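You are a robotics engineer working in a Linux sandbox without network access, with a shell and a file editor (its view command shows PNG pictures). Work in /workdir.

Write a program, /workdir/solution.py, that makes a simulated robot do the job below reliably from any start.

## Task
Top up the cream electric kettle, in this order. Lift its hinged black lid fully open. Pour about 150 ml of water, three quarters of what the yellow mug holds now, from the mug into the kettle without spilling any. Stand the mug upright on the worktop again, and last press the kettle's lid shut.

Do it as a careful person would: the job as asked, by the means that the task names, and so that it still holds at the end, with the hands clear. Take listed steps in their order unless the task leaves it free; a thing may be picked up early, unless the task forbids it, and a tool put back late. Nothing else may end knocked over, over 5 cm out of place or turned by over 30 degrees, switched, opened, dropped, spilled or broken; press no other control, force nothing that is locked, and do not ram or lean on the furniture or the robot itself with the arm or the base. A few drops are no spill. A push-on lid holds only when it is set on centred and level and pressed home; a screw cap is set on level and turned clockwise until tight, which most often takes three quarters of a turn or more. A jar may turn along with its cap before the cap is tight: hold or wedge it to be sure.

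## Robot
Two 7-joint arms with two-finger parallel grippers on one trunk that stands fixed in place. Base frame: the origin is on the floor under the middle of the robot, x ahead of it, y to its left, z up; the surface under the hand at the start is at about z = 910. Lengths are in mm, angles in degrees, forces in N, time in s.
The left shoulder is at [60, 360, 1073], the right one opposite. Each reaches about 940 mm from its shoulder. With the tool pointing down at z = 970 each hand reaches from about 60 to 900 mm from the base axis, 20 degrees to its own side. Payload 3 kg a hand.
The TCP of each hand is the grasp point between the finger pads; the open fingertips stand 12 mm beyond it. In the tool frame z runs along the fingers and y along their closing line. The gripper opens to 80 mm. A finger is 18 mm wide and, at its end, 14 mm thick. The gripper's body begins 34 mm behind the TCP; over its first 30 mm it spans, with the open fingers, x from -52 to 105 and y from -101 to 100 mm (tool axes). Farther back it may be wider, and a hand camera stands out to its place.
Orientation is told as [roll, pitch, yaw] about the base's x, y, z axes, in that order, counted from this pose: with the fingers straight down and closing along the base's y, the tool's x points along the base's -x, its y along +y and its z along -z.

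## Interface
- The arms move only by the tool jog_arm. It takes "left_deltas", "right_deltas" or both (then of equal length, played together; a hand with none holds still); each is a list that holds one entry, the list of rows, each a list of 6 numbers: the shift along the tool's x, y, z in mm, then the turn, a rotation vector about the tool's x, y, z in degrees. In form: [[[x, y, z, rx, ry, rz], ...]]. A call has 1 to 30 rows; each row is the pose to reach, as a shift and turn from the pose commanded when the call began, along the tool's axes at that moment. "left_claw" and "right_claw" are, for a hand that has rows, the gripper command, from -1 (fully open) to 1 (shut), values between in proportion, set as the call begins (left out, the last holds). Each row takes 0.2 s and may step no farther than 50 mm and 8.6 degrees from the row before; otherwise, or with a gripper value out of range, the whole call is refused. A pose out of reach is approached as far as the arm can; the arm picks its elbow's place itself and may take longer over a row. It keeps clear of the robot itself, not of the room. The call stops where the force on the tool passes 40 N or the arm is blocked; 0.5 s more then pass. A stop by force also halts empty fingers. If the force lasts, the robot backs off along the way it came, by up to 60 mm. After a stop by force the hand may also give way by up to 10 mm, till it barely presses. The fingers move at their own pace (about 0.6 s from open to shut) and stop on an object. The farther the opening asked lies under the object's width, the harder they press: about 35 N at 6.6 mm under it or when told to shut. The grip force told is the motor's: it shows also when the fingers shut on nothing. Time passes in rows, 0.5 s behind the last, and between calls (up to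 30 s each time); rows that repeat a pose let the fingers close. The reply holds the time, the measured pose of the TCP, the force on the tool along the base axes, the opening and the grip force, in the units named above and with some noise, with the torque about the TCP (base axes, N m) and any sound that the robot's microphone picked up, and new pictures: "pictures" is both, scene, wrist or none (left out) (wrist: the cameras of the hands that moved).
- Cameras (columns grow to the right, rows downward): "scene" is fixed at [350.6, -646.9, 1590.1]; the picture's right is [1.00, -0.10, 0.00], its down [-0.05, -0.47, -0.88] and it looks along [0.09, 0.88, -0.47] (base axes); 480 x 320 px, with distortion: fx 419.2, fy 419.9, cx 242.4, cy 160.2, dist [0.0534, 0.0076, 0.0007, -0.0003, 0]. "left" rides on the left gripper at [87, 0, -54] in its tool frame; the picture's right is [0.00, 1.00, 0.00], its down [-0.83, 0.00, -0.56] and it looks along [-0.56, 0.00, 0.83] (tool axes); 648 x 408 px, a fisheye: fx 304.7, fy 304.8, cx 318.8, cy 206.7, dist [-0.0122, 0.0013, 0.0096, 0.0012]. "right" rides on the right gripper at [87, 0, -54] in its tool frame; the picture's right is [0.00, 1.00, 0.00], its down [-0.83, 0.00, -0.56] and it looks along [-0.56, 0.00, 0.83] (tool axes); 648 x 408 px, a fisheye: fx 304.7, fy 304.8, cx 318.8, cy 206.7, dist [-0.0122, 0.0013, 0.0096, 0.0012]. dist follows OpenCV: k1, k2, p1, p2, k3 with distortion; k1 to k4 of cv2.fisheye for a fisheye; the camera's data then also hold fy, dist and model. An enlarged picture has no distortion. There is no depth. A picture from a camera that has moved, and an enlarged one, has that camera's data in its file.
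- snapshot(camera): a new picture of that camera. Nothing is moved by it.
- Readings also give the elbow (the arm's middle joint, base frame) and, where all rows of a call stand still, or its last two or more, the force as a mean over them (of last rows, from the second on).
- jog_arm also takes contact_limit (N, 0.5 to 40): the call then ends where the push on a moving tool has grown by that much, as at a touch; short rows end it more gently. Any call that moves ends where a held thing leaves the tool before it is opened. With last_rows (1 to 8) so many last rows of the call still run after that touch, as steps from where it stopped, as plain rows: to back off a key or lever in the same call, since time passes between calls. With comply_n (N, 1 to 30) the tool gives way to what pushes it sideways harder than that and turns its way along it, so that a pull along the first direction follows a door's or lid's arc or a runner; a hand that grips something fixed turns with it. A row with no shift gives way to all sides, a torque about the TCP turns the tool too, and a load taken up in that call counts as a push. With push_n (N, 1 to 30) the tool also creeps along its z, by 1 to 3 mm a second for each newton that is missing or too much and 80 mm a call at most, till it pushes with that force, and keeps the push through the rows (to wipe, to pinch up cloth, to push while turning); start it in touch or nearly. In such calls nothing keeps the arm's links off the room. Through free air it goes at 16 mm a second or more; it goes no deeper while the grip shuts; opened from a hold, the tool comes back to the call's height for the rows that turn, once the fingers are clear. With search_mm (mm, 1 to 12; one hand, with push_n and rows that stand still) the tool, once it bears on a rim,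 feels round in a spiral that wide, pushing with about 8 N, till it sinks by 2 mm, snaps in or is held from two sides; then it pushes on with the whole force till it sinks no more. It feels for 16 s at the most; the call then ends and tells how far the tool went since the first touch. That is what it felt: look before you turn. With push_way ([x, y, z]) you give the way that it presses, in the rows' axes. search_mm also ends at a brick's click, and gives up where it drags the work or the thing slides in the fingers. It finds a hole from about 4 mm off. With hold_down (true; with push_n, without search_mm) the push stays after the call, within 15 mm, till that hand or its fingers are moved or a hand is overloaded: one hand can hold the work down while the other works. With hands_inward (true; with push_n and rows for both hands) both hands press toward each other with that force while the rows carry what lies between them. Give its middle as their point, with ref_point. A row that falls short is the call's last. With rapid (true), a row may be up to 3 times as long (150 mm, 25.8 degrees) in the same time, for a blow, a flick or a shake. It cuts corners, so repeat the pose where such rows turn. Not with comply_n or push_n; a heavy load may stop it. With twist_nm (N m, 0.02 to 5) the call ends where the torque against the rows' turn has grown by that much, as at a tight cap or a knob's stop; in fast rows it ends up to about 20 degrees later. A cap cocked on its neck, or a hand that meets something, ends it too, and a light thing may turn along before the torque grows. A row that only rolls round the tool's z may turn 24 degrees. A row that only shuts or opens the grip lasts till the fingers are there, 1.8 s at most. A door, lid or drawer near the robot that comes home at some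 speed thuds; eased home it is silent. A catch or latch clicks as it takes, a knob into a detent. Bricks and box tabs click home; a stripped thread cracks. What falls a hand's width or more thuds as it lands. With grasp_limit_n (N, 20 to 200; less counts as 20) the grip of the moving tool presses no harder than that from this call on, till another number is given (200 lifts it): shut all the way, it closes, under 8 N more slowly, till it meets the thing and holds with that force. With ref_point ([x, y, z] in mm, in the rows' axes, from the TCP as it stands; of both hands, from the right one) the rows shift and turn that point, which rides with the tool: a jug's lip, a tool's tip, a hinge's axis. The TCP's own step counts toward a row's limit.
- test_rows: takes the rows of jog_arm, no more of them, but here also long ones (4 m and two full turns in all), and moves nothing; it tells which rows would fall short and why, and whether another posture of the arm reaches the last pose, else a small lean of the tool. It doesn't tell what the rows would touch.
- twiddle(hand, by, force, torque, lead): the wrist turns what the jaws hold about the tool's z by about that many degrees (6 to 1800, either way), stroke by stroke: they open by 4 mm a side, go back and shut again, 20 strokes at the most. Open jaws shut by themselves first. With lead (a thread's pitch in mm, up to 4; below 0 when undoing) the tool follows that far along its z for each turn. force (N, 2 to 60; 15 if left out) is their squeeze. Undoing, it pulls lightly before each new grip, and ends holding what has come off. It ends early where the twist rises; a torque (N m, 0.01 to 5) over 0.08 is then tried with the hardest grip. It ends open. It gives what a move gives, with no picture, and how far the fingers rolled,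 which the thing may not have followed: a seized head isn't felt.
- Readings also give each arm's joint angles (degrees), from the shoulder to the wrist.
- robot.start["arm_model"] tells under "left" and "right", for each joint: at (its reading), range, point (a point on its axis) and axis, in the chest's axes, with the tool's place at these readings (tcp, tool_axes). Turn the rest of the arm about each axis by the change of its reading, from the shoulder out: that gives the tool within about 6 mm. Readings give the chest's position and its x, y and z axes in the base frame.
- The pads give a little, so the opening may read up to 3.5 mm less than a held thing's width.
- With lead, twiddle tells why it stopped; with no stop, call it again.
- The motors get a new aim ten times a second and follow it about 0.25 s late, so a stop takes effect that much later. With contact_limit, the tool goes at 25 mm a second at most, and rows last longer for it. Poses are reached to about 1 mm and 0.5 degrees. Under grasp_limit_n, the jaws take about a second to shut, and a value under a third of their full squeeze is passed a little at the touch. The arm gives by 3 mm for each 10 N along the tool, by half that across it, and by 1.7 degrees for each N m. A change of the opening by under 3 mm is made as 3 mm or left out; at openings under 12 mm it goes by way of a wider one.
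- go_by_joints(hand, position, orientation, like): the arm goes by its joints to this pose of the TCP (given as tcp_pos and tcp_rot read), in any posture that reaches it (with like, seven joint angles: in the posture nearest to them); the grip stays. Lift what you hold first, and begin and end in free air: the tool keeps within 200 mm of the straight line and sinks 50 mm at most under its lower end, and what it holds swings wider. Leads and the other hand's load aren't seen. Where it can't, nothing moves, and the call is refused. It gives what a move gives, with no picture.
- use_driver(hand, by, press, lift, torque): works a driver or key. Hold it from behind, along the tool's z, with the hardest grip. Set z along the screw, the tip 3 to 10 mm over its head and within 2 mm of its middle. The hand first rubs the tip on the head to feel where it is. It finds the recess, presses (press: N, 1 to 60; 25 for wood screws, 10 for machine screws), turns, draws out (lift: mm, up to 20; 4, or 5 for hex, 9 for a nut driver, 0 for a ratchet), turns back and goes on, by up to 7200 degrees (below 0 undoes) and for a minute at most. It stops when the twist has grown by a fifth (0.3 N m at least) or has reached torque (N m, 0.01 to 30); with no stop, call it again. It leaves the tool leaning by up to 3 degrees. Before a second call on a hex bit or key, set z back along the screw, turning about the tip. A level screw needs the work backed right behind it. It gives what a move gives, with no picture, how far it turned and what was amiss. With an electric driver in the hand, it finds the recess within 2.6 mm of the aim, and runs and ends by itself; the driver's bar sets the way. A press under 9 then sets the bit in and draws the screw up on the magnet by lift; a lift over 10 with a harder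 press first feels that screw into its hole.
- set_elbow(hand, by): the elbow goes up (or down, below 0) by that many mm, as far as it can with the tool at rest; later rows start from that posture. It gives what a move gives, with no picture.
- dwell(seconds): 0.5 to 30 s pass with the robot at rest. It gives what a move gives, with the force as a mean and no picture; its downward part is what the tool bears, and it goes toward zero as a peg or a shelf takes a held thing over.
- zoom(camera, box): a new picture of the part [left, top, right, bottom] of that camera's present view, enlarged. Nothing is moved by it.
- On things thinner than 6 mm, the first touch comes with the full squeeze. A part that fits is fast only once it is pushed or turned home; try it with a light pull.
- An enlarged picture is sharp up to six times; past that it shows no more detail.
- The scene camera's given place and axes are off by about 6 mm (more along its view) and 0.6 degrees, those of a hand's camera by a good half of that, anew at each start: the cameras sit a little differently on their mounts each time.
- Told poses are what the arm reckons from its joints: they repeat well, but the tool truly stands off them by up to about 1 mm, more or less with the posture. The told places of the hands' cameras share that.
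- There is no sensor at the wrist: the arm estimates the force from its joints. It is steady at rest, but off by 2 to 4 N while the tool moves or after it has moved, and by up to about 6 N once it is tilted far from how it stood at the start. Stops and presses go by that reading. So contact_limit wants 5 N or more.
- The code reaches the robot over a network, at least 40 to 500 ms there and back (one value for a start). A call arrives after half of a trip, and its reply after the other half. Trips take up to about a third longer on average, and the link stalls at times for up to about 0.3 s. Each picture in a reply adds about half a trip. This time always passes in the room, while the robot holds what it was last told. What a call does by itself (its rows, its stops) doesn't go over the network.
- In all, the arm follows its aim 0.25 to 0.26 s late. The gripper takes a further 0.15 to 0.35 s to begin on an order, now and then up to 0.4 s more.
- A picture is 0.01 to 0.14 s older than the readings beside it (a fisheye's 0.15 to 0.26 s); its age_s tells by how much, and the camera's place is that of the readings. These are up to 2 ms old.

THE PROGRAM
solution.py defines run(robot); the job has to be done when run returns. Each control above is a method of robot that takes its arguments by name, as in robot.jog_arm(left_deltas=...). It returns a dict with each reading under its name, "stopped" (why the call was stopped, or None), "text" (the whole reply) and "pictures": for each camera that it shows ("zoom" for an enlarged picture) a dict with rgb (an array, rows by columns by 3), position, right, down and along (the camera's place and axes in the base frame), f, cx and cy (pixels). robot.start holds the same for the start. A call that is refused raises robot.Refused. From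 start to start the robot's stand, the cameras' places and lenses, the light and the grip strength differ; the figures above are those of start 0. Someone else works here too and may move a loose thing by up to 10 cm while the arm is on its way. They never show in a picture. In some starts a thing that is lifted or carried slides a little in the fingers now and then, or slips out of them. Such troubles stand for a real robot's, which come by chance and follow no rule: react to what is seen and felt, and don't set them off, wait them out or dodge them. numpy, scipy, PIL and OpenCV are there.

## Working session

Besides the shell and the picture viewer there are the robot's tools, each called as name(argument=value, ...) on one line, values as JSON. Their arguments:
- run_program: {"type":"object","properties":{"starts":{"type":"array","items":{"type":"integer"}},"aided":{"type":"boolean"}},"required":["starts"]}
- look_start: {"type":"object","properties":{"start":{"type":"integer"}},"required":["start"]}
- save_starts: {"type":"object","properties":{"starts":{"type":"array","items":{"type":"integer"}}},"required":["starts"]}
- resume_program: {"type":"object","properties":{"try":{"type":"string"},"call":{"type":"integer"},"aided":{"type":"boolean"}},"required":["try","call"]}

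Start 0 reads:
t: 0.0
left_tcp_pos: [440.2, 202.9, 1396.8]
left_tcp_rot: [0.0, 0.0, -0.1]
left_wrist_force: [0.0, 0.0, 0.0]
left_torque: [0.0, 0.0, 0.0]
left_grip_width: 79.9
left_grip_force: 0.1
left_joint angles: [8.8, -17.1, 10.1, 87.5, 3.1, 109.3, 19.4]
left_elbow: [43.1, 348.0, 1398.9]
right_tcp_pos: [447.6, -188.0, 1360.2]
right_tcp_rot: [0.0, 0.0, 0.0]
right_wrist_force: [0.0, 0.0, 0.0]
right_torque: [0.0, 0.0, 0.0]
right_grip_width: 79.9
right_grip_force: 0.1
right_joint angles: [11.7, -18.3, 9.2, 94.7, 2.9, 103.4, 21.1]
right_elbow: [36.2, -351.1, 1399.0]
chest position: [-0.0, -0.1, 1072.9]
chest axes: [[1.0, 0.0, 0.0], [0.0, 1.0, 0.0], [0.0, 0.0, 1.0]]
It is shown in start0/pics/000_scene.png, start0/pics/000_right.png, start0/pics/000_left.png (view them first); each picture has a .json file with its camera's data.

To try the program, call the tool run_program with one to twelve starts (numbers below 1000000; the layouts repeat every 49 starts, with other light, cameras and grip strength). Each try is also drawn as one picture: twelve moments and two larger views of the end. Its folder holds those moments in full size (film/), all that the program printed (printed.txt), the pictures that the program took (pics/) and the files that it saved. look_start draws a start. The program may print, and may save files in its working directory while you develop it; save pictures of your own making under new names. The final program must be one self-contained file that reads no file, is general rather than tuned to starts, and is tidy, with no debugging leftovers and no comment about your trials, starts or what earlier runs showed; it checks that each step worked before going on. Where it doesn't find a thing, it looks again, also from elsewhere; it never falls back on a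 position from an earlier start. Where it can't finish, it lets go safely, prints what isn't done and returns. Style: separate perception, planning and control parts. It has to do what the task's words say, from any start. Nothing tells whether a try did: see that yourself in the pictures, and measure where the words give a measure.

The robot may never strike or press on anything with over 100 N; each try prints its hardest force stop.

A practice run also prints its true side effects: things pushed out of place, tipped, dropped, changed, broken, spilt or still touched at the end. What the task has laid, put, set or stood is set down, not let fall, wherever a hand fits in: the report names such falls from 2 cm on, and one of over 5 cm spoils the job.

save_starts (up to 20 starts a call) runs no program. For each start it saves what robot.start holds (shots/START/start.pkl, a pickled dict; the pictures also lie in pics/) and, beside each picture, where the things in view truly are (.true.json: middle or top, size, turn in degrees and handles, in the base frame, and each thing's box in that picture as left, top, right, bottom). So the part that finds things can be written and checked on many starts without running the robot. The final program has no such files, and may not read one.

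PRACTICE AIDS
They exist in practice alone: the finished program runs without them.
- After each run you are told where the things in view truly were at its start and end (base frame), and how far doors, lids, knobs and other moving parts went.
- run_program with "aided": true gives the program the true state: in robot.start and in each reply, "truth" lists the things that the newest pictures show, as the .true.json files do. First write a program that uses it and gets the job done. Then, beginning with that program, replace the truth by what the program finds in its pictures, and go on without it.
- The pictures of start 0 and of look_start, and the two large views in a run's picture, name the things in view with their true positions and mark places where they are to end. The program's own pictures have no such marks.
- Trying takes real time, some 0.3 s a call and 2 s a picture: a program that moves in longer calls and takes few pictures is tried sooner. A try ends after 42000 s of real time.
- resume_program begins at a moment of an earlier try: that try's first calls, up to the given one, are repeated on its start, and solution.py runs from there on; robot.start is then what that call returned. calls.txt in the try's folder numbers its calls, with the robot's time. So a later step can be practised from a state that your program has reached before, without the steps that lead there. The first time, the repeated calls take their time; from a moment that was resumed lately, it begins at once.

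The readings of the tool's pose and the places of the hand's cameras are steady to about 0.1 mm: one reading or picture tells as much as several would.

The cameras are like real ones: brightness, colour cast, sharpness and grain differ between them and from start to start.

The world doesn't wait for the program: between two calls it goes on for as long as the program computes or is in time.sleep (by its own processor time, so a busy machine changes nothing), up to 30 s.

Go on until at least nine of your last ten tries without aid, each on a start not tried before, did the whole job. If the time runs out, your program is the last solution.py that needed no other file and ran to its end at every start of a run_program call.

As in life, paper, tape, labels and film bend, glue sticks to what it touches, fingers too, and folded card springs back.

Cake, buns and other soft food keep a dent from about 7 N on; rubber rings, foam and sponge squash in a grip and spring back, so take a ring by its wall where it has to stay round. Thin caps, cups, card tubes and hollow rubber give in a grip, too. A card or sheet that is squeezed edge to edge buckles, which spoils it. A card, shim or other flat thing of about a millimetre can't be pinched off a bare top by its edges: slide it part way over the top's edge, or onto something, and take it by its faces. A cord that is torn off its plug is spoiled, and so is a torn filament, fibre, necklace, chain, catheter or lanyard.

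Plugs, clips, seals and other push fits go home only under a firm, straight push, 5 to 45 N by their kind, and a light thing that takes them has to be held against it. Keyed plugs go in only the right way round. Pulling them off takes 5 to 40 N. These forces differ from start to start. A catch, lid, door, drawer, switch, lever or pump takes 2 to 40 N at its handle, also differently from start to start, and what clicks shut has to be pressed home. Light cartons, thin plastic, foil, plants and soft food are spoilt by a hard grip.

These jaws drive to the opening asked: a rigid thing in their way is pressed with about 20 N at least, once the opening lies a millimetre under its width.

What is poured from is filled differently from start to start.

```bash
cd /workdir; ls -laR . | head -50; cat start0/pics/*.json; nproc; free -g; python3 -V
```

```text
.:
total 16
drwxr-xr-x  4 agent agent 4096 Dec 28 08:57 .
drwxr-xr-x 22 root  root  4096 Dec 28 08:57 ..
drwxr-xr-x  2 agent agent 4096 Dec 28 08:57 pics
drwxr-xr-x  3 agent agent 4096 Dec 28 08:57 start0

./pics:
total 8
drwxr-xr-x 2 agent agent 4096 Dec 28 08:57 .
drwxr-xr-x 4 agent agent 4096 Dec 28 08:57 ..

./start0:
total 12
drwxr-xr-x 3 agent agent 4096 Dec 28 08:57 .
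drwxr-xr-x 4 agent agent 4096 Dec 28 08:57 ..
drwxr-xr-x 2 agent agent 4096 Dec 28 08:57 pics

./start0/pics:
total 984
drwxr-xr-x 2 agent agent   4096 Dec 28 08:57 .
drwxr-xr-x 3 agent agent   4096 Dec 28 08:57 ..
-rw-r--r-- 1 agent agent    271 Jan  1  1970 000_left.json
-rw-r--r-- 1 agent agent 388316 Jan  1  1970 000_left.png
-rw-r--r-- 1 agent agent    269 Jan  1  1970 000_right.json
-rw-r--r-- 1 agent agent 363597 Jan  1  1970 000_right.png
-rw-r--r-- 1 agent agent    273 Jan  1  1970 000_scene.json
-rw-r--r-- 1 agent agent 229702 Jan  1  1970 000_scene.png
{"position": [352.8, 202.9, 1451.3], "right": [0.0031, 1.0, -0.0017], "down": [0.8273, -0.0016, 0.5618], "along": [0.5618, -0.0032, -0.8273], "f": 304.7, "cx": 318.8, "cy": 206.7, "fy": 304.8, "dist": [-0.0122, 0.0013, 0.0096, 0.0012], "model": "fisheye", "age_s": 0.246}{"position": [361.3, -187.7, 1413.4], "right": [0.0017, 1.0, -0.0024], "down": [0.8278, -0.0001, 0.561], "along": [0.561, -0.0029, -0.8278], "f": 304.7, "cx": 318.8, "cy": 206.7, "fy": 304.8, "dist": [-0.0122, 0.0013, 0.0096, 0.0012], "model": "fisheye", "age_s": 0.16}{"position": [350.6, -646.9, 1590.1], "right": [0.9953, -0.0971, 0.0], "down": [-0.046, -0.4717, -0.8805], "along": [0.0855, 0.8764, -0.474], "f": 419.2, "cx": 242.4, "cy": 160.2, "fy": 419.9, "dist": [0.0534, 0.0076, 0.0007, -0.0003, 0], "model": "radial", "age_s": 0.087}2
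               total        used        free      shared  buff/cache   available
Mem:               3           0           3           0           0           3
Swap:              0           0           0
Python 3.13.15
```

View /workdir/start0/pics/000_scene.png

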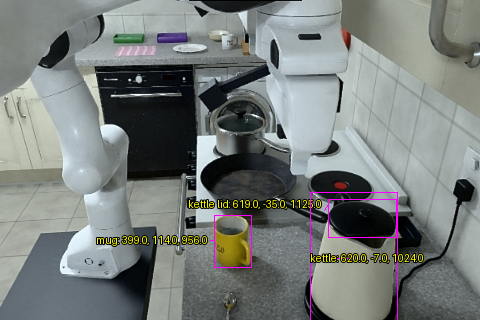

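View /workdir/start0/pics/000_right.png

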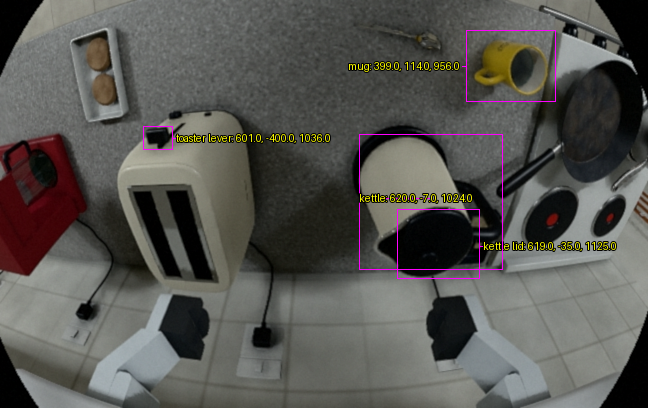

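View /workdir/start0/pics/000_left.png

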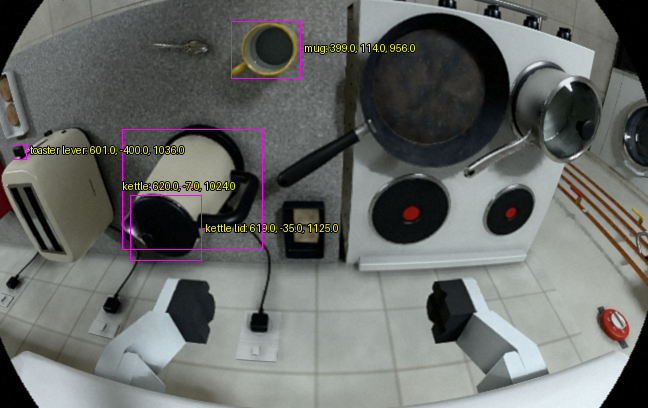

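save_starts(starts=[0,1,2,3,4,5,6,7,8,9,10,11,12,13,14,15,16,17,18,19])

```text
shots/0: start.pkl, pics/000_scene.true.json, pics/000_right.true.json, pics/000_left.true.json
shots/1: start.pkl, pics/000_scene.true.json, pics/000_right.true.json, pics/000_left.true.json
shots/2: start.pkl, pics/000_scene.true.json, pics/000_right.true.json, pics/000_left.true.json
shots/3: start.pkl, pics/000_scene.true.json, pics/000_right.true.json, pics/000_left.true.json
shots/4: start.pkl, pics/000_scene.true.json, pics/000_right.true.json, pics/000_left.true.json
shots/5: start.pkl, pics/000_scene.true.json, pics/000_right.true.json, pics/000_left.true.json
shots/6: start.pkl, pics/000_scene.true.json, pics/000_right.true.json, pics/000_left.true.json
shots/7: start.pkl, pics/000_scene.true.json, pics/000_right.true.json, pics/000_left.true.json
shots/8: start.pkl, pics/000_scene.true.json, pics/000_right.true.json, pics/000_left.true.json
shots/9: start.pkl, pics/000_scene.true.json, pics/000_right.true.json, pics/000_left.true.json
shots/10: start.pkl, pics/000_scene.true.json, pics/000_right.true.json, pics/000_left.true.json
shots/11: start.pkl, pics/000_scene.true.json, pics/000_right.true.json, pics/000_left.true.json
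shots/12: start.pkl, pics/000_scene.true.json, pics/000_right.true.json, pics/000_left.true.json
shots/13: start.pkl, pics/000_scene.true.json, pics/000_right.true.json, pics/000_left.true.json
shots/14: start.pkl, pics/000_scene.true.json, pics/000_right.true.json, pics/000_left.true.json
shots/15: start.pkl, pics/000_scene.true.json, pics/000_right.true.json, pics/000_left.true.json
shots/16: start.pkl, pics/000_scene.true.json, pics/000_right.true.json, pics/000_left.true.json
shots/17: start.pkl, pics/000_scene.true.json, pics/000_right.true.json, pics/000_left.true.json
shots/18: start.pkl, pics/000_scene.true.json, pics/000_right.true.json, pics/000_left.true.json
shots/19: start.pkl, pics/000_scene.true.json, pics/000_right.true.json, pics/000_left.true.json
```

look_start(start=1)

```text
t: 0.0
left_tcp_pos: [394.3, 114.0, 1404.7]
left_tcp_rot: [0.0, 0.0, 0.0]
left_wrist_force: [0.0, 0.0, 0.0]
left_torque: [0.0, 0.0, 0.0]
left_grip_width: 79.9
left_grip_force: 0.1
left_joint angles: [23.4, -15.5, 9.7, 84.6, 2.8, 110.7, 33.7]
left_elbow: [49.0, 350.0, 1399.2]
right_tcp_pos: [439.3, -276.4, 1383.3]
right_tcp_rot: [0.0, 0.0, 0.0]
right_wrist_force: [0.0, 0.0, 0.0]
right_torque: [0.0, 0.0, 0.0]
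right_grip_width: 79.9
right_grip_force: 0.1
right_joint angles: [5.6, -22.0, 4.7, 94.5, 1.9, 107.4, 10.5]
right_elbow: [17.0, -357.1, 1397.0]
chest position: [-0.1, 0.0, 1073.3]
chest axes: [[1.0, 0.0, 0.0], [0.0, 1.0, 0.0], [0.0, 0.0, 1.0]]
pictures: runs/002_start1/pics/000_scene.png, runs/002_start1/pics/000_right.png, runs/002_start1/pics/000_left.png
```

```bash
cd /workdir; cat shots/0/pics/*.true.json; echo; python3 -c "
import pickle
d=pickle.load(open('shots/0/start.pkl','rb'))
for k,v in d.items():
    if k=='pictures':
        for c,p in v.items(): print(c,{a:(b if a!='rgb' else b.shape) for a,b in p.items()})
    else: print(k,v)
"; pip list 2>/dev/null
```

```text
{"time_s": 0.0, "things": [{"name": "kettle lid", "centre": [619.0, -35.0, 1125.0], "handles": [[620.0, -51.0, 1148.0]], "moves": "turns", "axis": [-1.0, 0.0, 0.0], "pivot": [620.0, 24.0, 1125.0], "now": -0.0, "shut_open": [0.0, 82.0], "box": [130, 195, 201, 260]}, {"name": "mug", "centre": [399.0, 114.0, 956.0], "size": [117.0, 78.0, 92.0], "yaw": -60.0, "tilt": 0, "foot_top_z": [910.0, 1002.0], "handles": [[425.0, 69.0, 962.0]], "box": [231, 21, 300, 78]}, {"name": "kettle", "centre": [620.0, -7.0, 1024.0], "size": [219.0, 156.0, 196.0], "yaw": 90.0, "tilt": 0, "foot_top_z": [926.0, 1122.0], "handles": [[620.0, 87.0, 1039.0]], "box": [122, 129, 262, 249]}, {"name": "cooker side unit worktop", "top": [588.0, -1150.0, 910.0], "size": [2792.0, 596.0], "yaw": -90.0}, {"name": "toaster lever", "centre": [601.0, -400.0, 1036.0], "handles": [[482.0, -400.0, 1073.0]], "moves": "slides", "axis": [0.0, 0.0, -1.0], "now": -0.0, "shut_open": [0.0, 76.0], "box": [11, 144, 26, 159]}]}{"time_s": 0.0, "things": [{"name": "kettle lid", "centre": [619.0, -35.0, 1125.0], "handles": [[620.0, -51.0, 1148.0]], "moves":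 "turns", "axis": [-1.0, 0.0, 0.0], "pivot": [620.0, 24.0, 1125.0], "now": -0.0, "shut_open": [0.0, 82.0], "box": [397, 209, 479, 278]}, {"name": "mug", "centre": [399.0, 114.0, 956.0], "size": [117.0, 78.0, 92.0], "yaw": -60.0, "tilt": 0, "foot_top_z": [910.0, 1002.0], "handles": [[425.0, 69.0, 962.0]], "box": [466, 30, 555, 101]}, {"name": "kettle", "centre": [620.0, -7.0, 1024.0], "size": [219.0, 156.0, 196.0], "yaw": 90.0, "tilt": 0, "foot_top_z": [926.0, 1122.0], "handles": [[620.0, 87.0, 1039.0]], "box": [359, 134, 502, 269]}, {"name": "cooker side unit worktop", "top": [588.0, -1150.0, 910.0], "size": [2792.0, 596.0], "yaw": -90.0}, {"name": "toaster lever", "centre": [601.0, -400.0, 1036.0], "handles": [[482.0, -400.0, 1073.0]], "moves": "slides", "axis": [0.0, 0.0, -1.0], "now": -0.0, "shut_open": [0.0, 76.0], "box": [143, 126, 172, 149]}]}{"time_s": 0.0, "things": [{"name": "kettle lid", "centre": [619.0, -35.0, 1125.0], "handles": [[620.0, -51.0, 1148.0]], "moves": "turns", "axis": [-1.0, 0.0, 0.0], "pivot": [620.0, 24.0, 1125.0], "now": -0.0, "shut_open": [0.0, 82.0], "box": [328, 199, 396, 237]}, {"name": "mug", "centre": [399.0, 114.0, 956.0], "size": [117.0, 78.0, 92.0], "yaw": -60.0, "tilt": 0, "foot_top_z": [910.0, 1002.0], "handles": [[425.0, 69.0, 962.0]], "box": [214, 215, 251, 267]}, {"name": "kettle", "centre": [620.0, -7.0, 1024.0], "size": [219.0, 156.0, 196.0], "yaw": 90.0, "tilt": 0, "foot_top_z": [926.0, 1122.0], "handles": [[620.0, 87.0, 1039.0]], "box": [310, 192, 397, 322]}, {"name": "cooker side unit worktop", "top": [588.0, -1150.0, 910.0], "size": [2792.0, 596.0], "yaw": -90.0}, {"name": "toaster lever", "centre": [601.0, -400.0, 1036.0], "handles": [[482.0, -400.0, 1073.0]], "moves": "slides", "axis": [0.0, 0.0, -1.0], "now": -0.0, "shut_open":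 [0.0, 76.0]}]}
stopped None
text t: 0.0
left_tcp_pos: [440.2, 202.9, 1396.8]
left_tcp_rot: [0.0, 0.0, -0.1]
left_wrist_force: [0.0, 0.0, 0.0]
left_torque: [0.0, 0.0, 0.0]
left_grip_width: 79.9
left_grip_force: 0.1
left_joint angles: [8.8, -17.1, 10.1, 87.5, 3.1, 109.3, 19.4]
left_elbow: [43.1, 348.0, 1398.9]
right_tcp_pos: [447.6, -188.0, 1360.2]
right_tcp_rot: [0.0, 0.0, 0.0]
right_wrist_force: [0.0, 0.0, 0.0]
right_torque: [0.0, 0.0, 0.0]
right_grip_width: 79.9
right_grip_force: 0.1
right_joint angles: [11.7, -18.3, 9.2, 94.7, 2.9, 103.4, 21.1]
right_elbow: [36.2, -351.1, 1399.0]
chest position: [-0.0, -0.1, 1072.9]
chest axes: [[1.0, 0.0, 0.0], [0.0, 1.0, 0.0], [0.0, 0.0, 1.0]]
t 0.0
left_tcp_pos [440.2, 202.9, 1396.8]
left_tcp_rot [0.0, 0.0, -0.1]
left_wrist_force [0.0, 0.0, 0.0]
left_torque [0.0, 0.0, 0.0]
left_grip_width 79.9
left_grip_force 0.1
left_joint angles [8.8, -17.1, 10.1, 87.5, 3.1, 109.3, 19.4]
left_elbow [43.1, 348.0, 1398.9]
right_tcp_pos [447.6, -188.0, 1360.2]
right_tcp_rot [0.0, 0.0, 0.0]
right_wrist_force [0.0, 0.0, 0.0]
right_torque [0.0, 0.0, 0.0]
right_grip_width 79.9
right_grip_force 0.1
right_joint angles [11.7, -18.3, 9.2, 94.7, 2.9, 103.4, 21.1]
right_elbow [36.2, -351.1, 1399.0]
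chest position [-0.0, -0.1, 1072.9]
chest axes [[1.0, 0.0, 0.0], [0.0, 1.0, 0.0], [0.0, 0.0, 1.0]]
scene {'position': array([ 350.6, -646.9, 1590.1]), 'right': array([ 0.9953, -0.0971,  0.    ]), 'down': array([-0.046 , -0.4717, -0.8805]), 'along': array([ 0.0855,  0.8764, -0.474 ]), 'f': 419.2, 'cx': 242.4, 'cy': 160.2, 'fy': 419.9, 'dist': array([ 0.0534,  0.0076,  0.0007, -0.0003,  0.    ]), 'model': 'radial', 'age_s': 0.087, 'rgb': (320, 480, 3)}
right {'position': array([ 361.3, -187.7, 1413.4]), 'right': array([ 0.0017,  1.    , -0.0024]), 'down': array([ 8.278e-01, -1.000e-04,  5.610e-01]), 'along': array([ 0.561 , -0.0029, -0.8278]), 'f': 304.7, 'cx': 318.8, 'cy': 206.7, 'fy': 304.8, 'dist': array([-0.0122,  0.0013,  0.0096,  0.0012]), 'model': 'fisheye', 'age_s': 0.16, 'rgb': (408, 648, 3)}
left {'position': array([ 352.8,  202.9, 1451.3]), 'right': array([ 0.0031,  1.    , -0.0017]), 'down': array([ 0.8273, -0.0016,  0.5618]), 'along': array([ 0.5618, -0.0032, -0.8273]), 'f': 304.7, 'cx': 318.8, 'cy': 206.7, 'fy': 304.8, 'dist': array([-0.0122,  0.0013,  0.0096,  0.0012]), 'model': 'fisheye', 'age_s': 0.246, 'rgb': (408, 648, 3)}
arm_model {'left': {'at': [8.76, -17.09, 10.09, 87.47, 3.12, 109.3, 19.39], 'range': [[-164.0, 164.0], [-99.0, 99.0], [-164.0, 164.0], [6.0, 174.0], [-164.0, 164.0], [-33.0, 179.0], [-209.0, 119.0]], 'point': [[60.0, 360.0, 0.0], [60.0, 360.0, 0.0], [-31.8, 374.1, 302.0], [42.7, 348.0, 325.9], [357.1, 232.2, 530.9], [357.1, 232.2, 530.9], [440.2, 202.9, 423.9]], 'axis': [[0.0, 0.0, -1.0], [0.1523, 0.9883, 0.0], [0.2905, -0.0448, -0.9558], [0.3155, 0.9475, 0.0515], [-0.8896, 0.3143, -0.3313], [0.333, 0.9429, 0.0002], [-0.0008, 0.0, 1.0]], 'slides': [False, False, False, False, False, False, False], 'tcp': [440.3, 202.9, 323.9], 'tool_axes':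 [[-1.0, 0.0011, -0.0008], [0.0011, 1.0, 0.0], [0.0008, 0.0, -1.0]]}, 'right': {'at': [11.73, -18.25, 9.19, 94.68, 2.93, 103.37, 21.13], 'range': [[-164.0, 164.0], [-99.0, 99.0], [-164.0, 164.0], [6.0, 174.0], [-164.0, 164.0], [-33.0, 179.0], [-209.0, 119.0]], 'point': [[60.0, -360.0, 0.0], [60.0, -360.0, 0.0], [-36.9, -380.1, 300.1], [36.1, -351.5, 325.6], [365.4, -219.6, 494.3], [365.4, -219.6, 494.3], [447.4, -187.9, 387.3]], 'axis': [[0.0, 0.0, 1.0], [-0.2033, 0.9791, 0.0], [-0.3066, -0.0637, 0.9497], [-0.3492, 0.9357, -0.05], [0.9075, 0.3511, 0.2306], [-0.3607, 0.9327, -0.0004], [-0.0005, -0.0006, -1.0]], 'slides': [False, False, False, False, False, False, False], 'tcp': [447.4, -188.0, 287.3], 'tool_axes': [[-1.0, -0.0002, 0.0005], [-0.0002, 1.0, -0.0006], [-0.0005, -0.0006, -1.0]]}}
```

```bash
cd /workdir; mkdir -p dev; cat > dev/mont.py <<'E'
import sys,cv2,numpy as np
def mont(files,out,cols,scale=1.0):
    ims=[cv2.imread(f) if isinstance(f,str) else f for f in files]
    h=max(i.shape[0] for i in ims);w=max(i.shape[1] for i in ims)
    rows=(len(ims)+cols-1)//cols
    M=np.zeros((rows*h,cols*w,3),np.uint8)
    for k,i in enumerate(ims):
        M[(k//cols)*h:(k//cols)*h+i.shape[0],(k%cols)*w:(k%cols)*w+i.shape[1]]=i
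    if scale!=1: M=cv2.resize(M,None,fx=scale,fy=scale,interpolation=cv2.INTER_AREA if scale<1 else cv2.INTER_CUBIC)
    cv2.imwrite(out,M)
if __name__=='__main__':
    mont(sys.argv[4:],sys.argv[1],int(sys.argv[2]),float(sys.argv[3]))
E
python3 dev/mont.py dev/m1.png 4 1 $(for i in $(seq 0 15); do echo shots/$i/pics/000_scene.png; done)
python3 dev/mont.py dev/m2.png 3 1 $(for i in $(seq 1 9); do echo shots/$i/pics/000_left.png; done)
python3 - <<'E'
import json
for s in range(20):
    seen={}
    for c in ['scene','left','right']:
        d=json.load(open(f'shots/{s}/pics/000_{c}.true.json'))
        print(s,c,d) if s==1 else None
E
```

```text
1 scene {'time_s': 0.0, 'things': [{'name': 'kettle lid', 'centre': [719.0, -85.0, 1125.0], 'handles': [[720.0, -101.0, 1148.0]], 'moves': 'turns', 'axis': [-1.0, 0.0, 0.0], 'pivot': [720.0, -26.0, 1125.0], 'now': -0.0, 'shut_open': [0.0, 82.0], 'box': [133, 100, 191, 144]}, {'name': 'mug', 'centre': [499.0, 64.0, 956.0], 'size': [117.0, 78.0, 92.0], 'yaw': -60.0, 'tilt': 0, 'foot_top_z': [910.0, 1002.0], 'handles': [[525.0, 19.0, 962.0]], 'box': [222, 221, 264, 283]}, {'name': 'kettle', 'centre': [720.0, -57.0, 1024.0], 'size': [219.0, 156.0, 196.0], 'yaw': 90.0, 'tilt': 0, 'foot_top_z': [926.0, 1122.0], 'handles': [[720.0, 37.0, 1039.0]], 'box': [133, 93, 207, 208]}, {'name': 'cooker side unit worktop', 'top': [688.0, -1200.0, 910.0], 'size': [2792.0, 596.0], 'yaw': -90.0}]}
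1 left {'time_s': 0.0, 'things': [{'name': 'kettle lid', 'centre': [719.0, -85.0, 1125.0], 'handles': [[720.0, -101.0, 1148.0]], 'moves': 'turns', 'axis': [-1.0, 0.0, 0.0], 'pivot': [720.0, -26.0, 1125.0], 'now': -0.0, 'shut_open': [0.0, 82.0], 'box': [180, 266, 244, 313]}, {'name': 'mug', 'centre': [499.0, 64.0, 956.0], 'size': [117.0, 78.0, 92.0], 'yaw': -60.0, 'tilt': 0, 'foot_top_z': [910.0, 1002.0], 'handles': [[525.0, 19.0, 962.0]], 'box': [261, 103, 322, 163]}, {'name': 'kettle', 'centre': [720.0, -57.0, 1024.0], 'size': [219.0, 156.0, 196.0], 'yaw': 90.0, 'tilt': 0, 'foot_top_z': [926.0, 1122.0], 'handles': [[720.0, 37.0, 1039.0]], 'box': [169, 196, 288, 292]}, {'name': 'cooker side unit worktop', 'top': [688.0, -1200.0, 910.0], 'size': [2792.0, 596.0], 'yaw': -90.0}]}
1 right {'time_s': 0.0, 'things': [{'name': 'kettle lid', 'centre': [719.0, -85.0, 1125.0], 'handles': [[720.0, -101.0, 1148.0]], 'moves': 'turns', 'axis': [-1.0, 0.0, 0.0], 'pivot': [720.0, -26.0, 1125.0], 'now': -0.0, 'shut_open': [0.0, 82.0], 'box': [405, 255, 472, 306]}, {'name': 'mug', 'centre': [499.0, 64.0, 956.0], 'size': [117.0, 78.0, 92.0], 'yaw': -60.0, 'tilt': 0, 'foot_top_z': [910.0, 1002.0], 'handles': [[525.0, 19.0, 962.0]], 'box': [471, 91, 543, 153]}, {'name': 'kettle', 'centre': [720.0, -57.0, 1024.0], 'size': [219.0, 156.0, 196.0], 'yaw': 90.0, 'tilt': 0, 'foot_top_z': [926.0, 1122.0], 'handles': [[720.0, 37.0, 1039.0]], 'box': [371, 180, 495, 301]}, {'name': 'cooker side unit worktop', 'top': [688.0, -1200.0, 910.0], 'size': [2792.0, 596.0], 'yaw': -90.0}]}
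```

View /workdir/dev/m1.png

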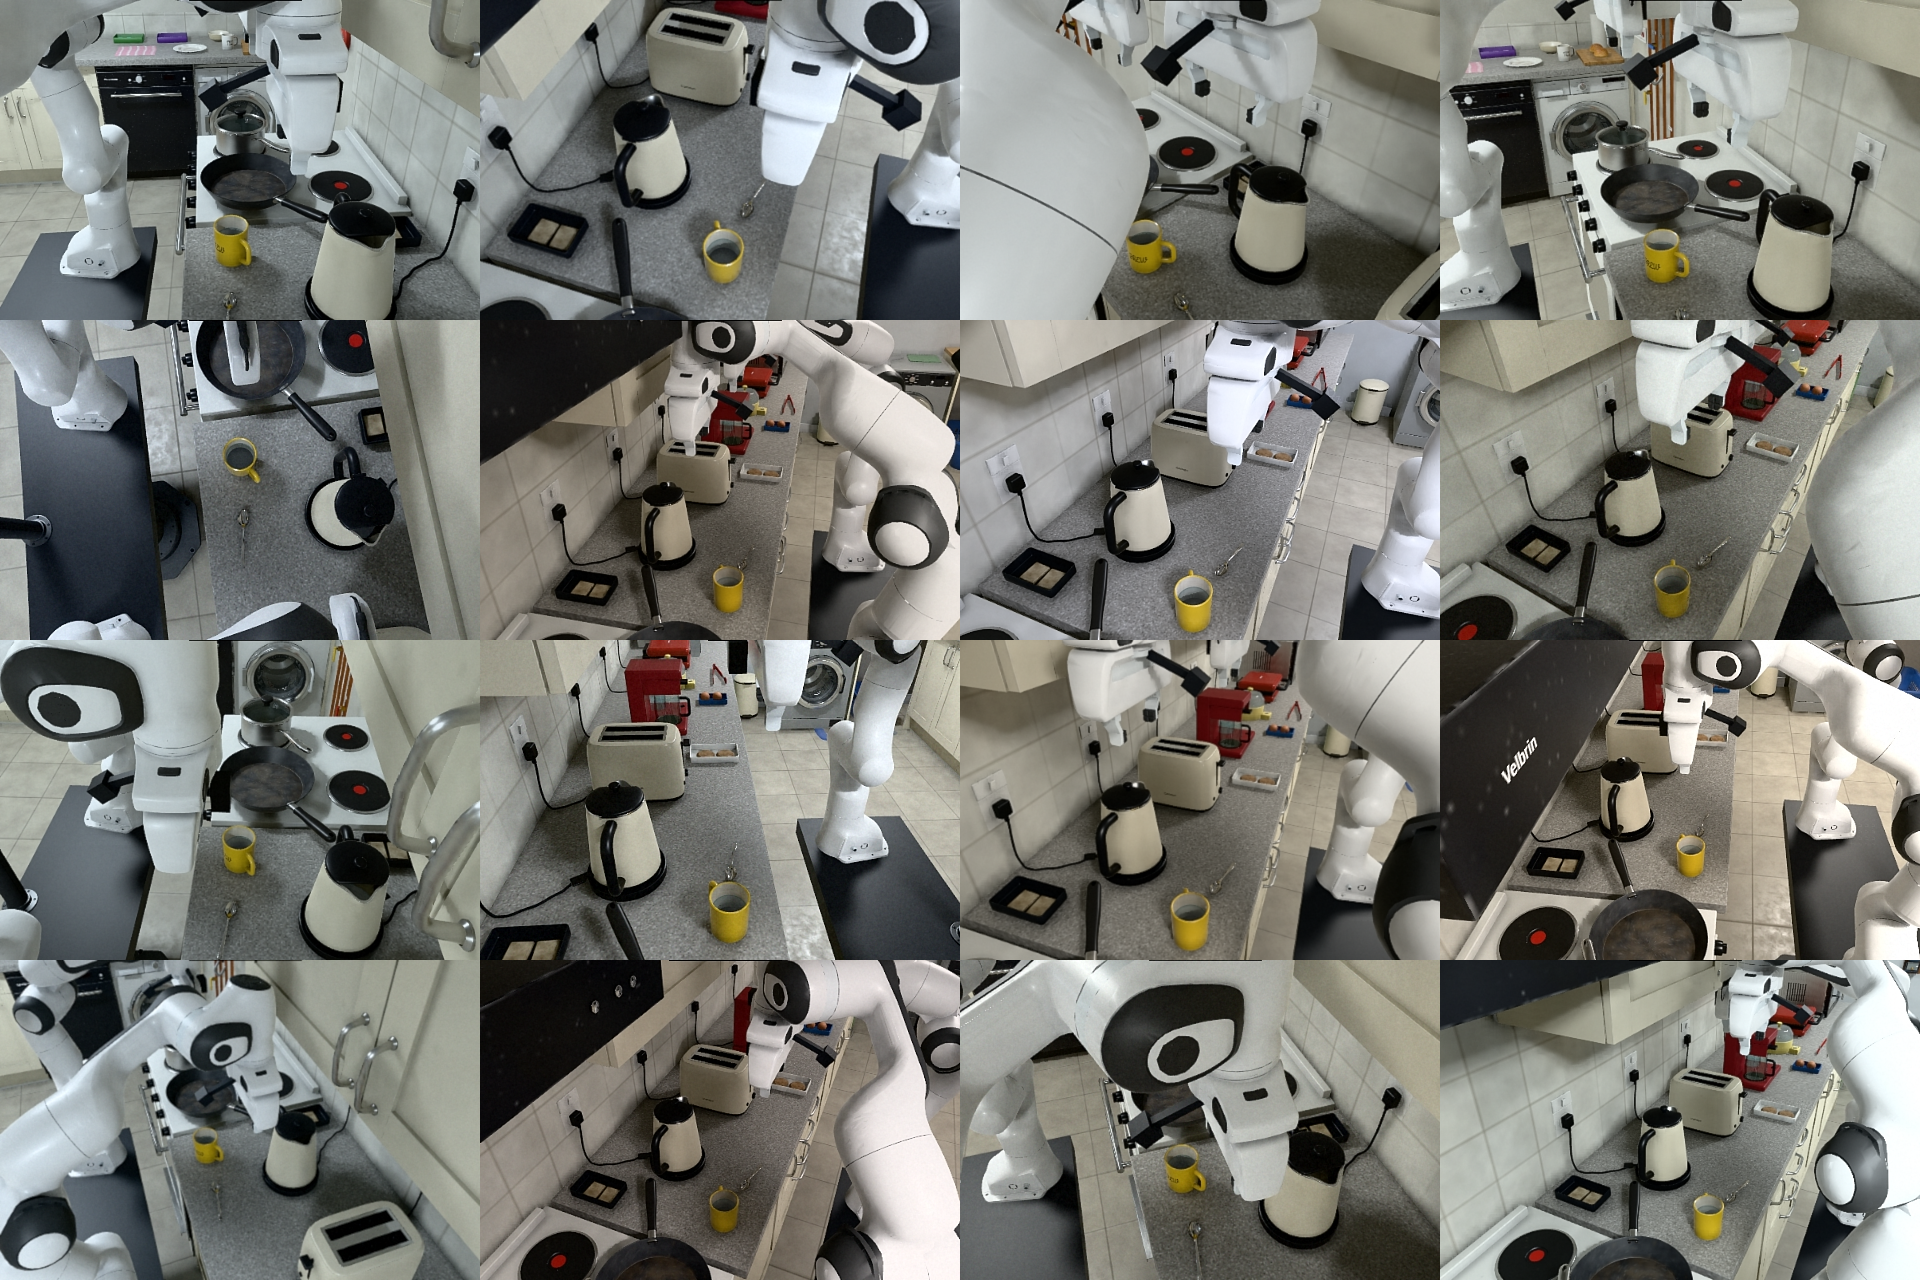

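View /workdir/dev/m2.png

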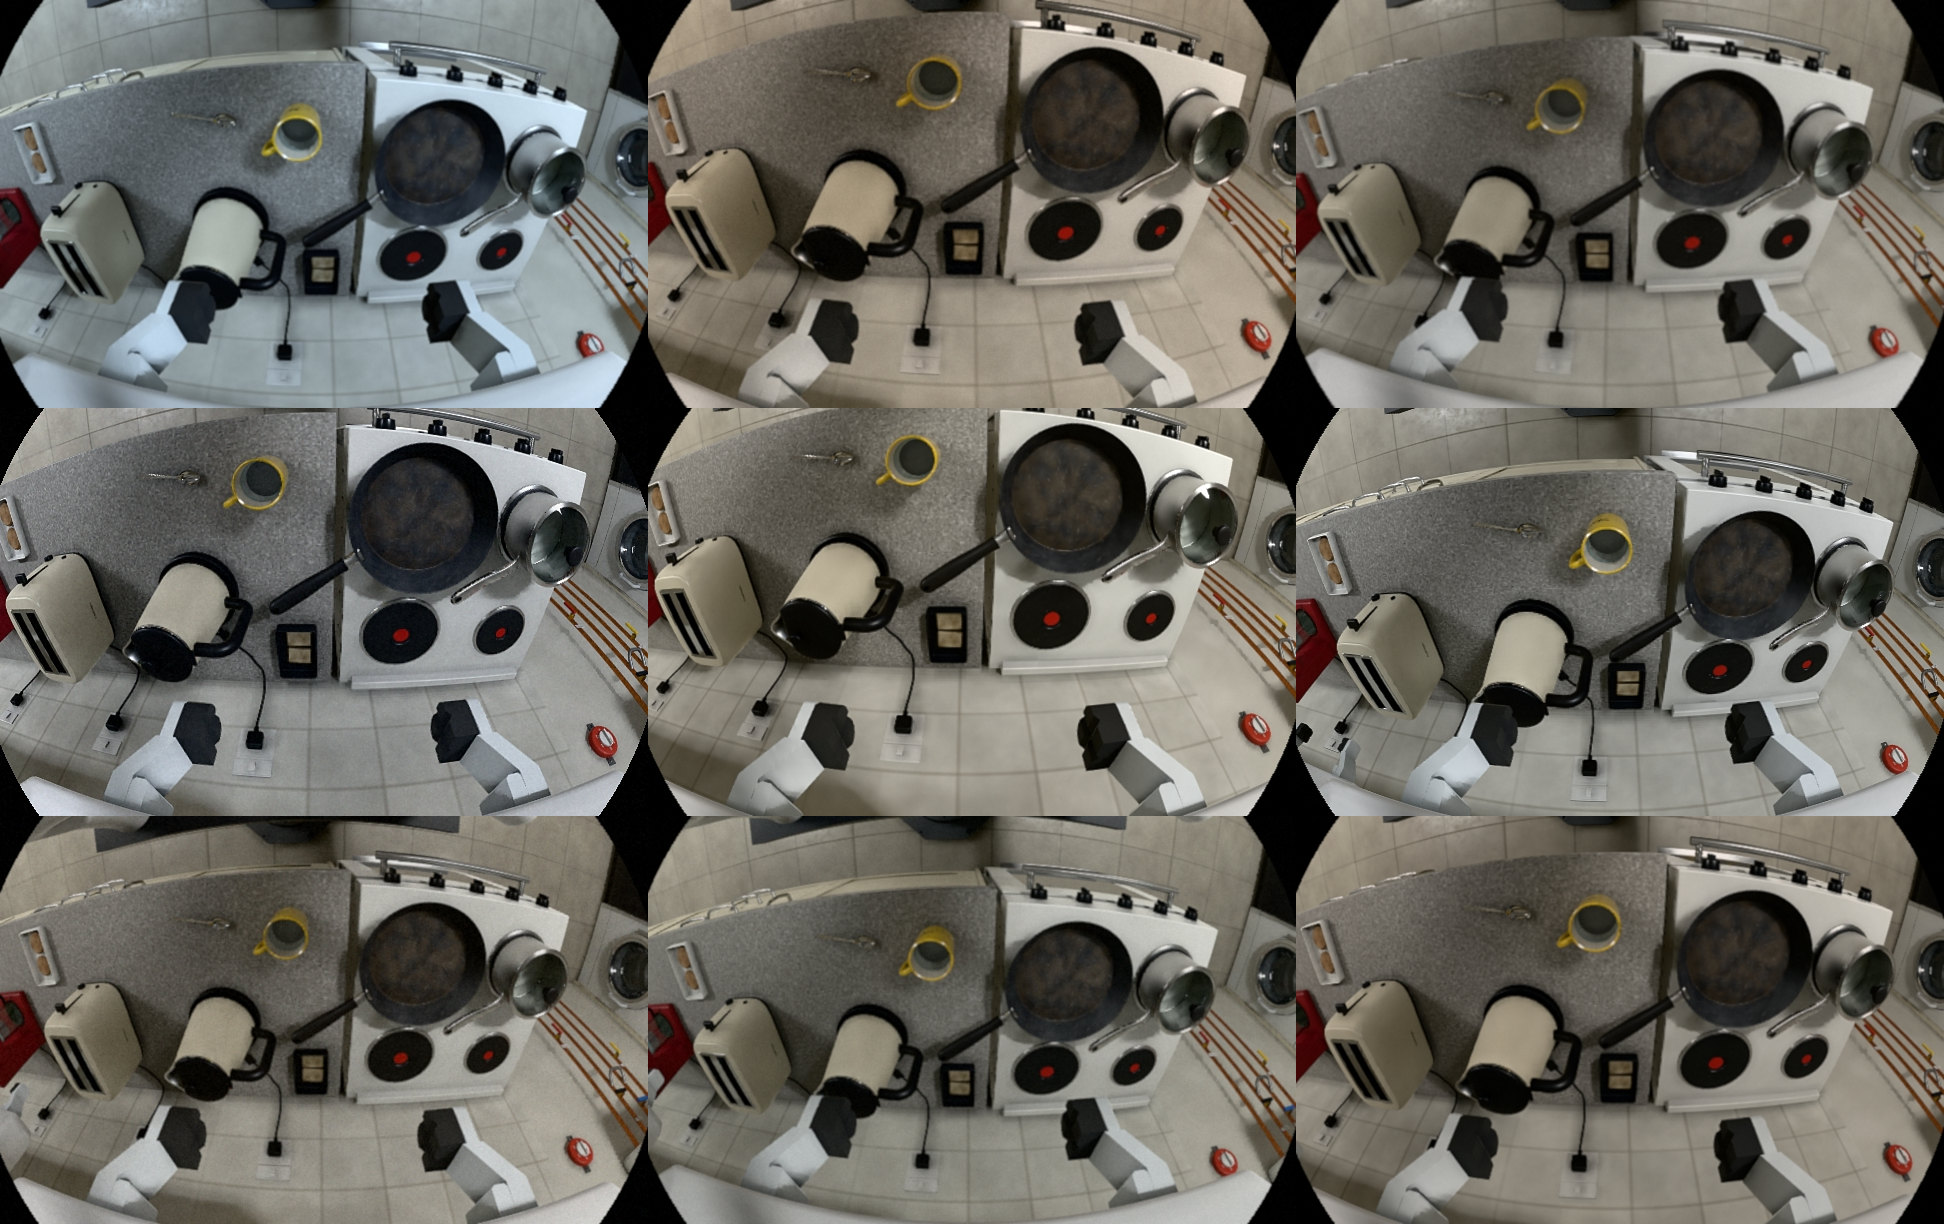

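```bash
cd /workdir; cat > dev/tab.py <<'E'
import json,pickle,sys,glob
def truth(s):
    seen={}
    for c in ['scene','left','right']:
        d=json.load(open(f'shots/{s}/pics/000_{c}.true.json'))
        for t in d['things']: seen[t['name']]=t
    return seen
if __name__=='__main__':
  for s in sorted(int(x.split('/')[1]) for x in glob.glob('shots/*')):
    T=truth(s); d=pickle.load(open(f'shots/{s}/start.pkl','rb'))
    m=T.get('mug',{});k=T.get('kettle',{});l=T.get('kettle lid',{})
    print(s,'mug',m.get('centre'),m.get('yaw'),m.get('size'),m.get('handles'),'K',k.get('centre'),k.get('yaw'),k.get('size'),'lid',l.get('handles'),l.get('pivot'),l.get('shut_open'),'W',T['cooker side unit worktop']['top'],T['cooker side unit worktop']['yaw'],d['left_tcp_pos'],d['right_tcp_pos'],[n for n in T if n not in('mug','kettle','kettle lid','cooker side unit worktop')])
E
python3 dev/tab.py
```

```text
0 mug [399.0, 114.0, 956.0] -60.0 [117.0, 78.0, 92.0] [[425.0, 69.0, 962.0]] K [620.0, -7.0, 1024.0] 90.0 [219.0, 156.0, 196.0] lid [[620.0, -51.0, 1148.0]] [620.0, 24.0, 1125.0] [0.0, 82.0] W [588.0, -1150.0, 910.0] -90.0 [440.2, 202.9, 1396.8] [447.6, -188.0, 1360.2] ['toaster lever']
1 mug [499.0, 64.0, 956.0] -60.0 [117.0, 78.0, 92.0] [[525.0, 19.0, 962.0]] K [720.0, -57.0, 1024.0] 90.0 [219.0, 156.0, 196.0] lid [[720.0, -101.0, 1148.0]] [720.0, -26.0, 1125.0] [0.0, 82.0] W [688.0, -1200.0, 910.0] -90.0 [394.3, 114.0, 1404.7] [439.3, -276.4, 1383.3] []Traceback (most recent call last):
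  File "/workdir/dev/tab.py", line 12, in <module>
    print(s,'mug',m.get('centre'),m.get('yaw'),m.get('size'),m.get('handles'),'K',k.get('centre'),k.get('yaw'),k.get('size'),'lid',l.get('handles'),l.get('pivot'),l.get('shut_open'),'W',T['cooker side unit worktop']['top'],T['cooker side unit worktop']['yaw'],d['left_tcp_pos'],d['right_tcp_pos'],[n for n in T if n not in('mug','kettle','kettle lid','cooker side unit worktop')])
                                                                                                                                                                                          ~^^^^^^^^^^^^^^^^^^^^^^^^^^^^
KeyError: 'cooker side unit worktop'
```

```bash
cd /workdir; cat > dev/tab.py <<'E'
import json,pickle,sys,glob
def truth(s):
    seen={}
    for c in ['scene','left','right']:
        d=json.load(open(f'shots/{s}/pics/000_{c}.true.json'))
        for t in d['things']: seen[t['name']]=t
    return seen
if __name__=='__main__':
  for s in sorted(int(x.split('/')[1]) for x in glob.glob('shots/*')):
    T=truth(s); d=pickle.load(open(f'shots/{s}/start.pkl','rb'))
    m=T.get('mug',{});k=T.get('kettle',{});l=T.get('kettle lid',{})
    print(s,'mug',m.get('centre'),m.get('yaw'),m.get('size'),'K',k.get('centre'),k.get('yaw'),'lid',l.get('handles'),l.get('pivot'),l.get('shut_open'),d['left_tcp_pos'],d['left_tcp_rot'],d['right_tcp_pos'],[n for n in T if n not in('mug','kettle','kettle lid','cooker side unit worktop')])
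E
python3 dev/tab.py
```

```text
0 mug [399.0, 114.0, 956.0] -60.0 [117.0, 78.0, 92.0] K [620.0, -7.0, 1024.0] 90.0 lid [[620.0, -51.0, 1148.0]] [620.0, 24.0, 1125.0] [0.0, 82.0] [440.2, 202.9, 1396.8] [0.0, 0.0, -0.1] [447.6, -188.0, 1360.2] ['toaster lever']
1 mug [499.0, 64.0, 956.0] -60.0 [117.0, 78.0, 92.0] K [720.0, -57.0, 1024.0] 90.0 lid [[720.0, -101.0, 1148.0]] [720.0, -26.0, 1125.0] [0.0, 82.0] [394.3, 114.0, 1404.7] [0.0, 0.0, 0.0] [439.3, -276.4, 1383.3] []
2 mug [399.0, 64.0, 956.0] -60.0 [117.0, 78.0, 92.0] K [620.0, -57.0, 1024.0] 90.0 lid [[620.0, -101.0, 1148.0]] [620.0, -26.0, 1125.0] [0.0, 82.0] [389.9, 130.4, 1400.4] [0.0, 0.1, 0.0] [368.8, -181.6, 1436.6] []
3 mug [449.0, 14.0, 956.0] -60.0 [117.0, 78.0, 92.0] K [670.0, -107.0, 1024.0] 90.0 lid [[670.0, -151.0, 1148.0]] [670.0, -76.0, 1125.0] [0.0, 82.0] [392.6, 117.9, 1414.2] [0.0, 0.0, -0.1] [402.4, -269.7, 1406.3] []
4 mug [449.0, 64.0, 956.0] -60.0 [117.0, 78.0, 92.0] K [670.0, -57.0, 1024.0] 90.0 lid [[670.0, -101.0, 1148.0]] [670.0, -26.0, 1125.0] [0.0, 82.0] [454.0, 172.4, 1399.4] [0.0, 0.0, 0.0] [537.1, -313.2, 1357.4] ['toaster lever', 'toaster', 'toaster browning dial', 'toaster socket switch']
5 mug [399.0, 114.0, 956.0] -60.0 [117.0, 78.0, 92.0] K [620.0, -7.0, 1024.0] 90.0 lid [[620.0, -51.0, 1148.0]] [620.0, 24.0, 1125.0] [0.0, 82.0] [435.9, 213.6, 1425.7] [0.0, -0.1, 0.0] [438.5, -207.9, 1416.4] []
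6 mug [499.0, 64.0, 956.0] -60.0 [117.0, 78.0, 92.0] K [720.0, -57.0, 1024.0] 90.0 lid [[720.0, -101.0, 1148.0]] [720.0, -26.0, 1125.0] [0.0, 82.0] [399.4, 93.9, 1388.8] [0.0, 0.0, -0.1] [537.7, -227.7, 1351.9] ['toaster lever']
7 mug [399.0, 64.0, 956.0] -60.0 [117.0, 78.0, 92.0] K [620.0, -57.0, 1024.0] 90.0 lid [[620.0, -101.0, 1148.0]] [620.0, -26.0, 1125.0] [0.0, 82.0] [307.9, 134.2, 1460.4] [0.0, 0.0, 0.0] [414.3, -253.1, 1375.2] ['toaster lever']
8 mug [449.0, 14.0, 956.0] -60.0 [117.0, 78.0, 92.0] K [670.0, -107.0, 1024.0] 90.0 lid [[670.0, -151.0, 1148.0]] [670.0, -76.0, 1125.0] [0.0, 82.0] [323.6, 89.6, 1436.8] [0.0, 0.0, 0.0] [394.5, -282.7, 1371.2] []
9 mug [449.0, 64.0, 956.0] -60.0 [117.0, 78.0, 92.0] K [670.0, -57.0, 1024.0] 90.0 lid [[670.0, -101.0, 1148.0]] [670.0, -26.0, 1125.0] [0.0, 82.0] [396.3, 107.0, 1401.8] [0.0, 0.0, 0.0] [493.5, -238.4, 1394.4] ['toaster lever']
10 mug [399.0, 114.0, 956.0] -60.0 [117.0, 78.0, 92.0] K [620.0, -7.0, 1024.0] 90.0 lid [[620.0, -51.0, 1148.0]] [620.0, 24.0, 1125.0] [0.0, 82.0] [453.7, 172.6, 1402.7] [0.0, -0.1, 0.1] [426.4, -231.8, 1381.6] ['toaster lever']
11 mug [499.0, 64.0, 956.0] -60.0 [117.0, 78.0, 92.0] K [720.0, -57.0, 1024.0] 90.0 lid [[720.0, -101.0, 1148.0]] [720.0, -26.0, 1125.0] [0.0, 82.0] [481.9, 210.3, 1388.8] [0.0, 0.0, -0.1] [409.2, -260.7, 1426.9] []
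12 mug [399.0, 64.0, 956.0] -60.0 [117.0, 78.0, 92.0] K [620.0, -57.0, 1024.0] 90.0 lid [[620.0, -101.0, 1148.0]] [620.0, -26.0, 1125.0] [0.0, 82.0] [386.9, 136.3, 1421.2] [0.1, 0.0, 0.0] [417.4, -247.3, 1377.6] ['toaster lever']
13 mug [449.0, 14.0, 956.0] -60.0 [117.0, 78.0, 92.0] K [670.0, -107.0, 1024.0] 90.0 lid [[670.0, -151.0, 1148.0]] [670.0, -76.0, 1125.0] [0.0, 82.0] [331.4, 53.3, 1446.7] [0.0, 0.0, 0.0] [448.6, -298.1, 1378.6] ['cooker hood high fan button', 'cooker hood low fan button', 'cooker hood light button', 'toaster lever']
14 mug [449.0, 64.0, 956.0] -60.0 [117.0, 78.0, 92.0] K [670.0, -57.0, 1024.0] 90.0 lid [[670.0, -101.0, 1148.0]] [670.0, -26.0, 1125.0] [0.0, 82.0] [461.1, 150.6, 1394.0] [0.0, 0.0, 0.0] [424.6, -235.1, 1375.9] []
15 mug [399.0, 114.0, 956.0] -60.0 [117.0, 78.0, 92.0] K [620.0, -7.0, 1024.0] 90.0 lid [[620.0, -51.0, 1148.0]] [620.0, 24.0, 1125.0] [0.0, 82.0] [318.9, 105.9, 1456.1] [0.0, 0.0, 0.0] [457.7, -160.7, 1402.0] []
16 mug [499.0, 64.0, 956.0] -60.0 [117.0, 78.0, 92.0] K [720.0, -57.0, 1024.0] 90.0 lid [[720.0, -101.0, 1148.0]] [720.0, -26.0, 1125.0] [0.0, 82.0] [327.4, 75.8, 1419.9] [0.0, 0.0, 0.0] [422.6, -238.4, 1362.9] ['cooker hood high fan button', 'cooker hood low fan button']
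17 mug [399.0, 64.0, 956.0] -60.0 [117.0, 78.0, 92.0] K [620.0, -57.0, 1024.0] 90.0 lid [[620.0, -101.0, 1148.0]] [620.0, -26.0, 1125.0] [0.0, 82.0] [377.6, 162.0, 1429.8] [0.2, -0.3, -0.2] [408.1, -263.4, 1452.0] ['cooker hood high fan button', 'cooker hood low fan button', 'cooker hood light button', 'left cooker side wall cupboard cupboard door']
18 mug [449.0, 14.0, 956.0] -60.0 [117.0, 78.0, 92.0] K [670.0, -107.0, 1024.0] 90.0 lid [[670.0, -151.0, 1148.0]] [670.0, -76.0, 1125.0] [0.0, 82.0] [390.8, 124.9, 1431.0] [0.0, 0.0, 0.0] [359.9, -196.9, 1450.9] []
19 mug [449.0, 64.0, 956.0] -60.0 [117.0, 78.0, 92.0] K [670.0, -57.0, 1024.0] 90.0 lid [[670.0, -101.0, 1148.0]] [670.0, -26.0, 1125.0] [0.0, 82.0] [470.1, 120.1, 1378.6] [0.0, 0.0, 0.0] [431.0, -222.6, 1425.7] []
```

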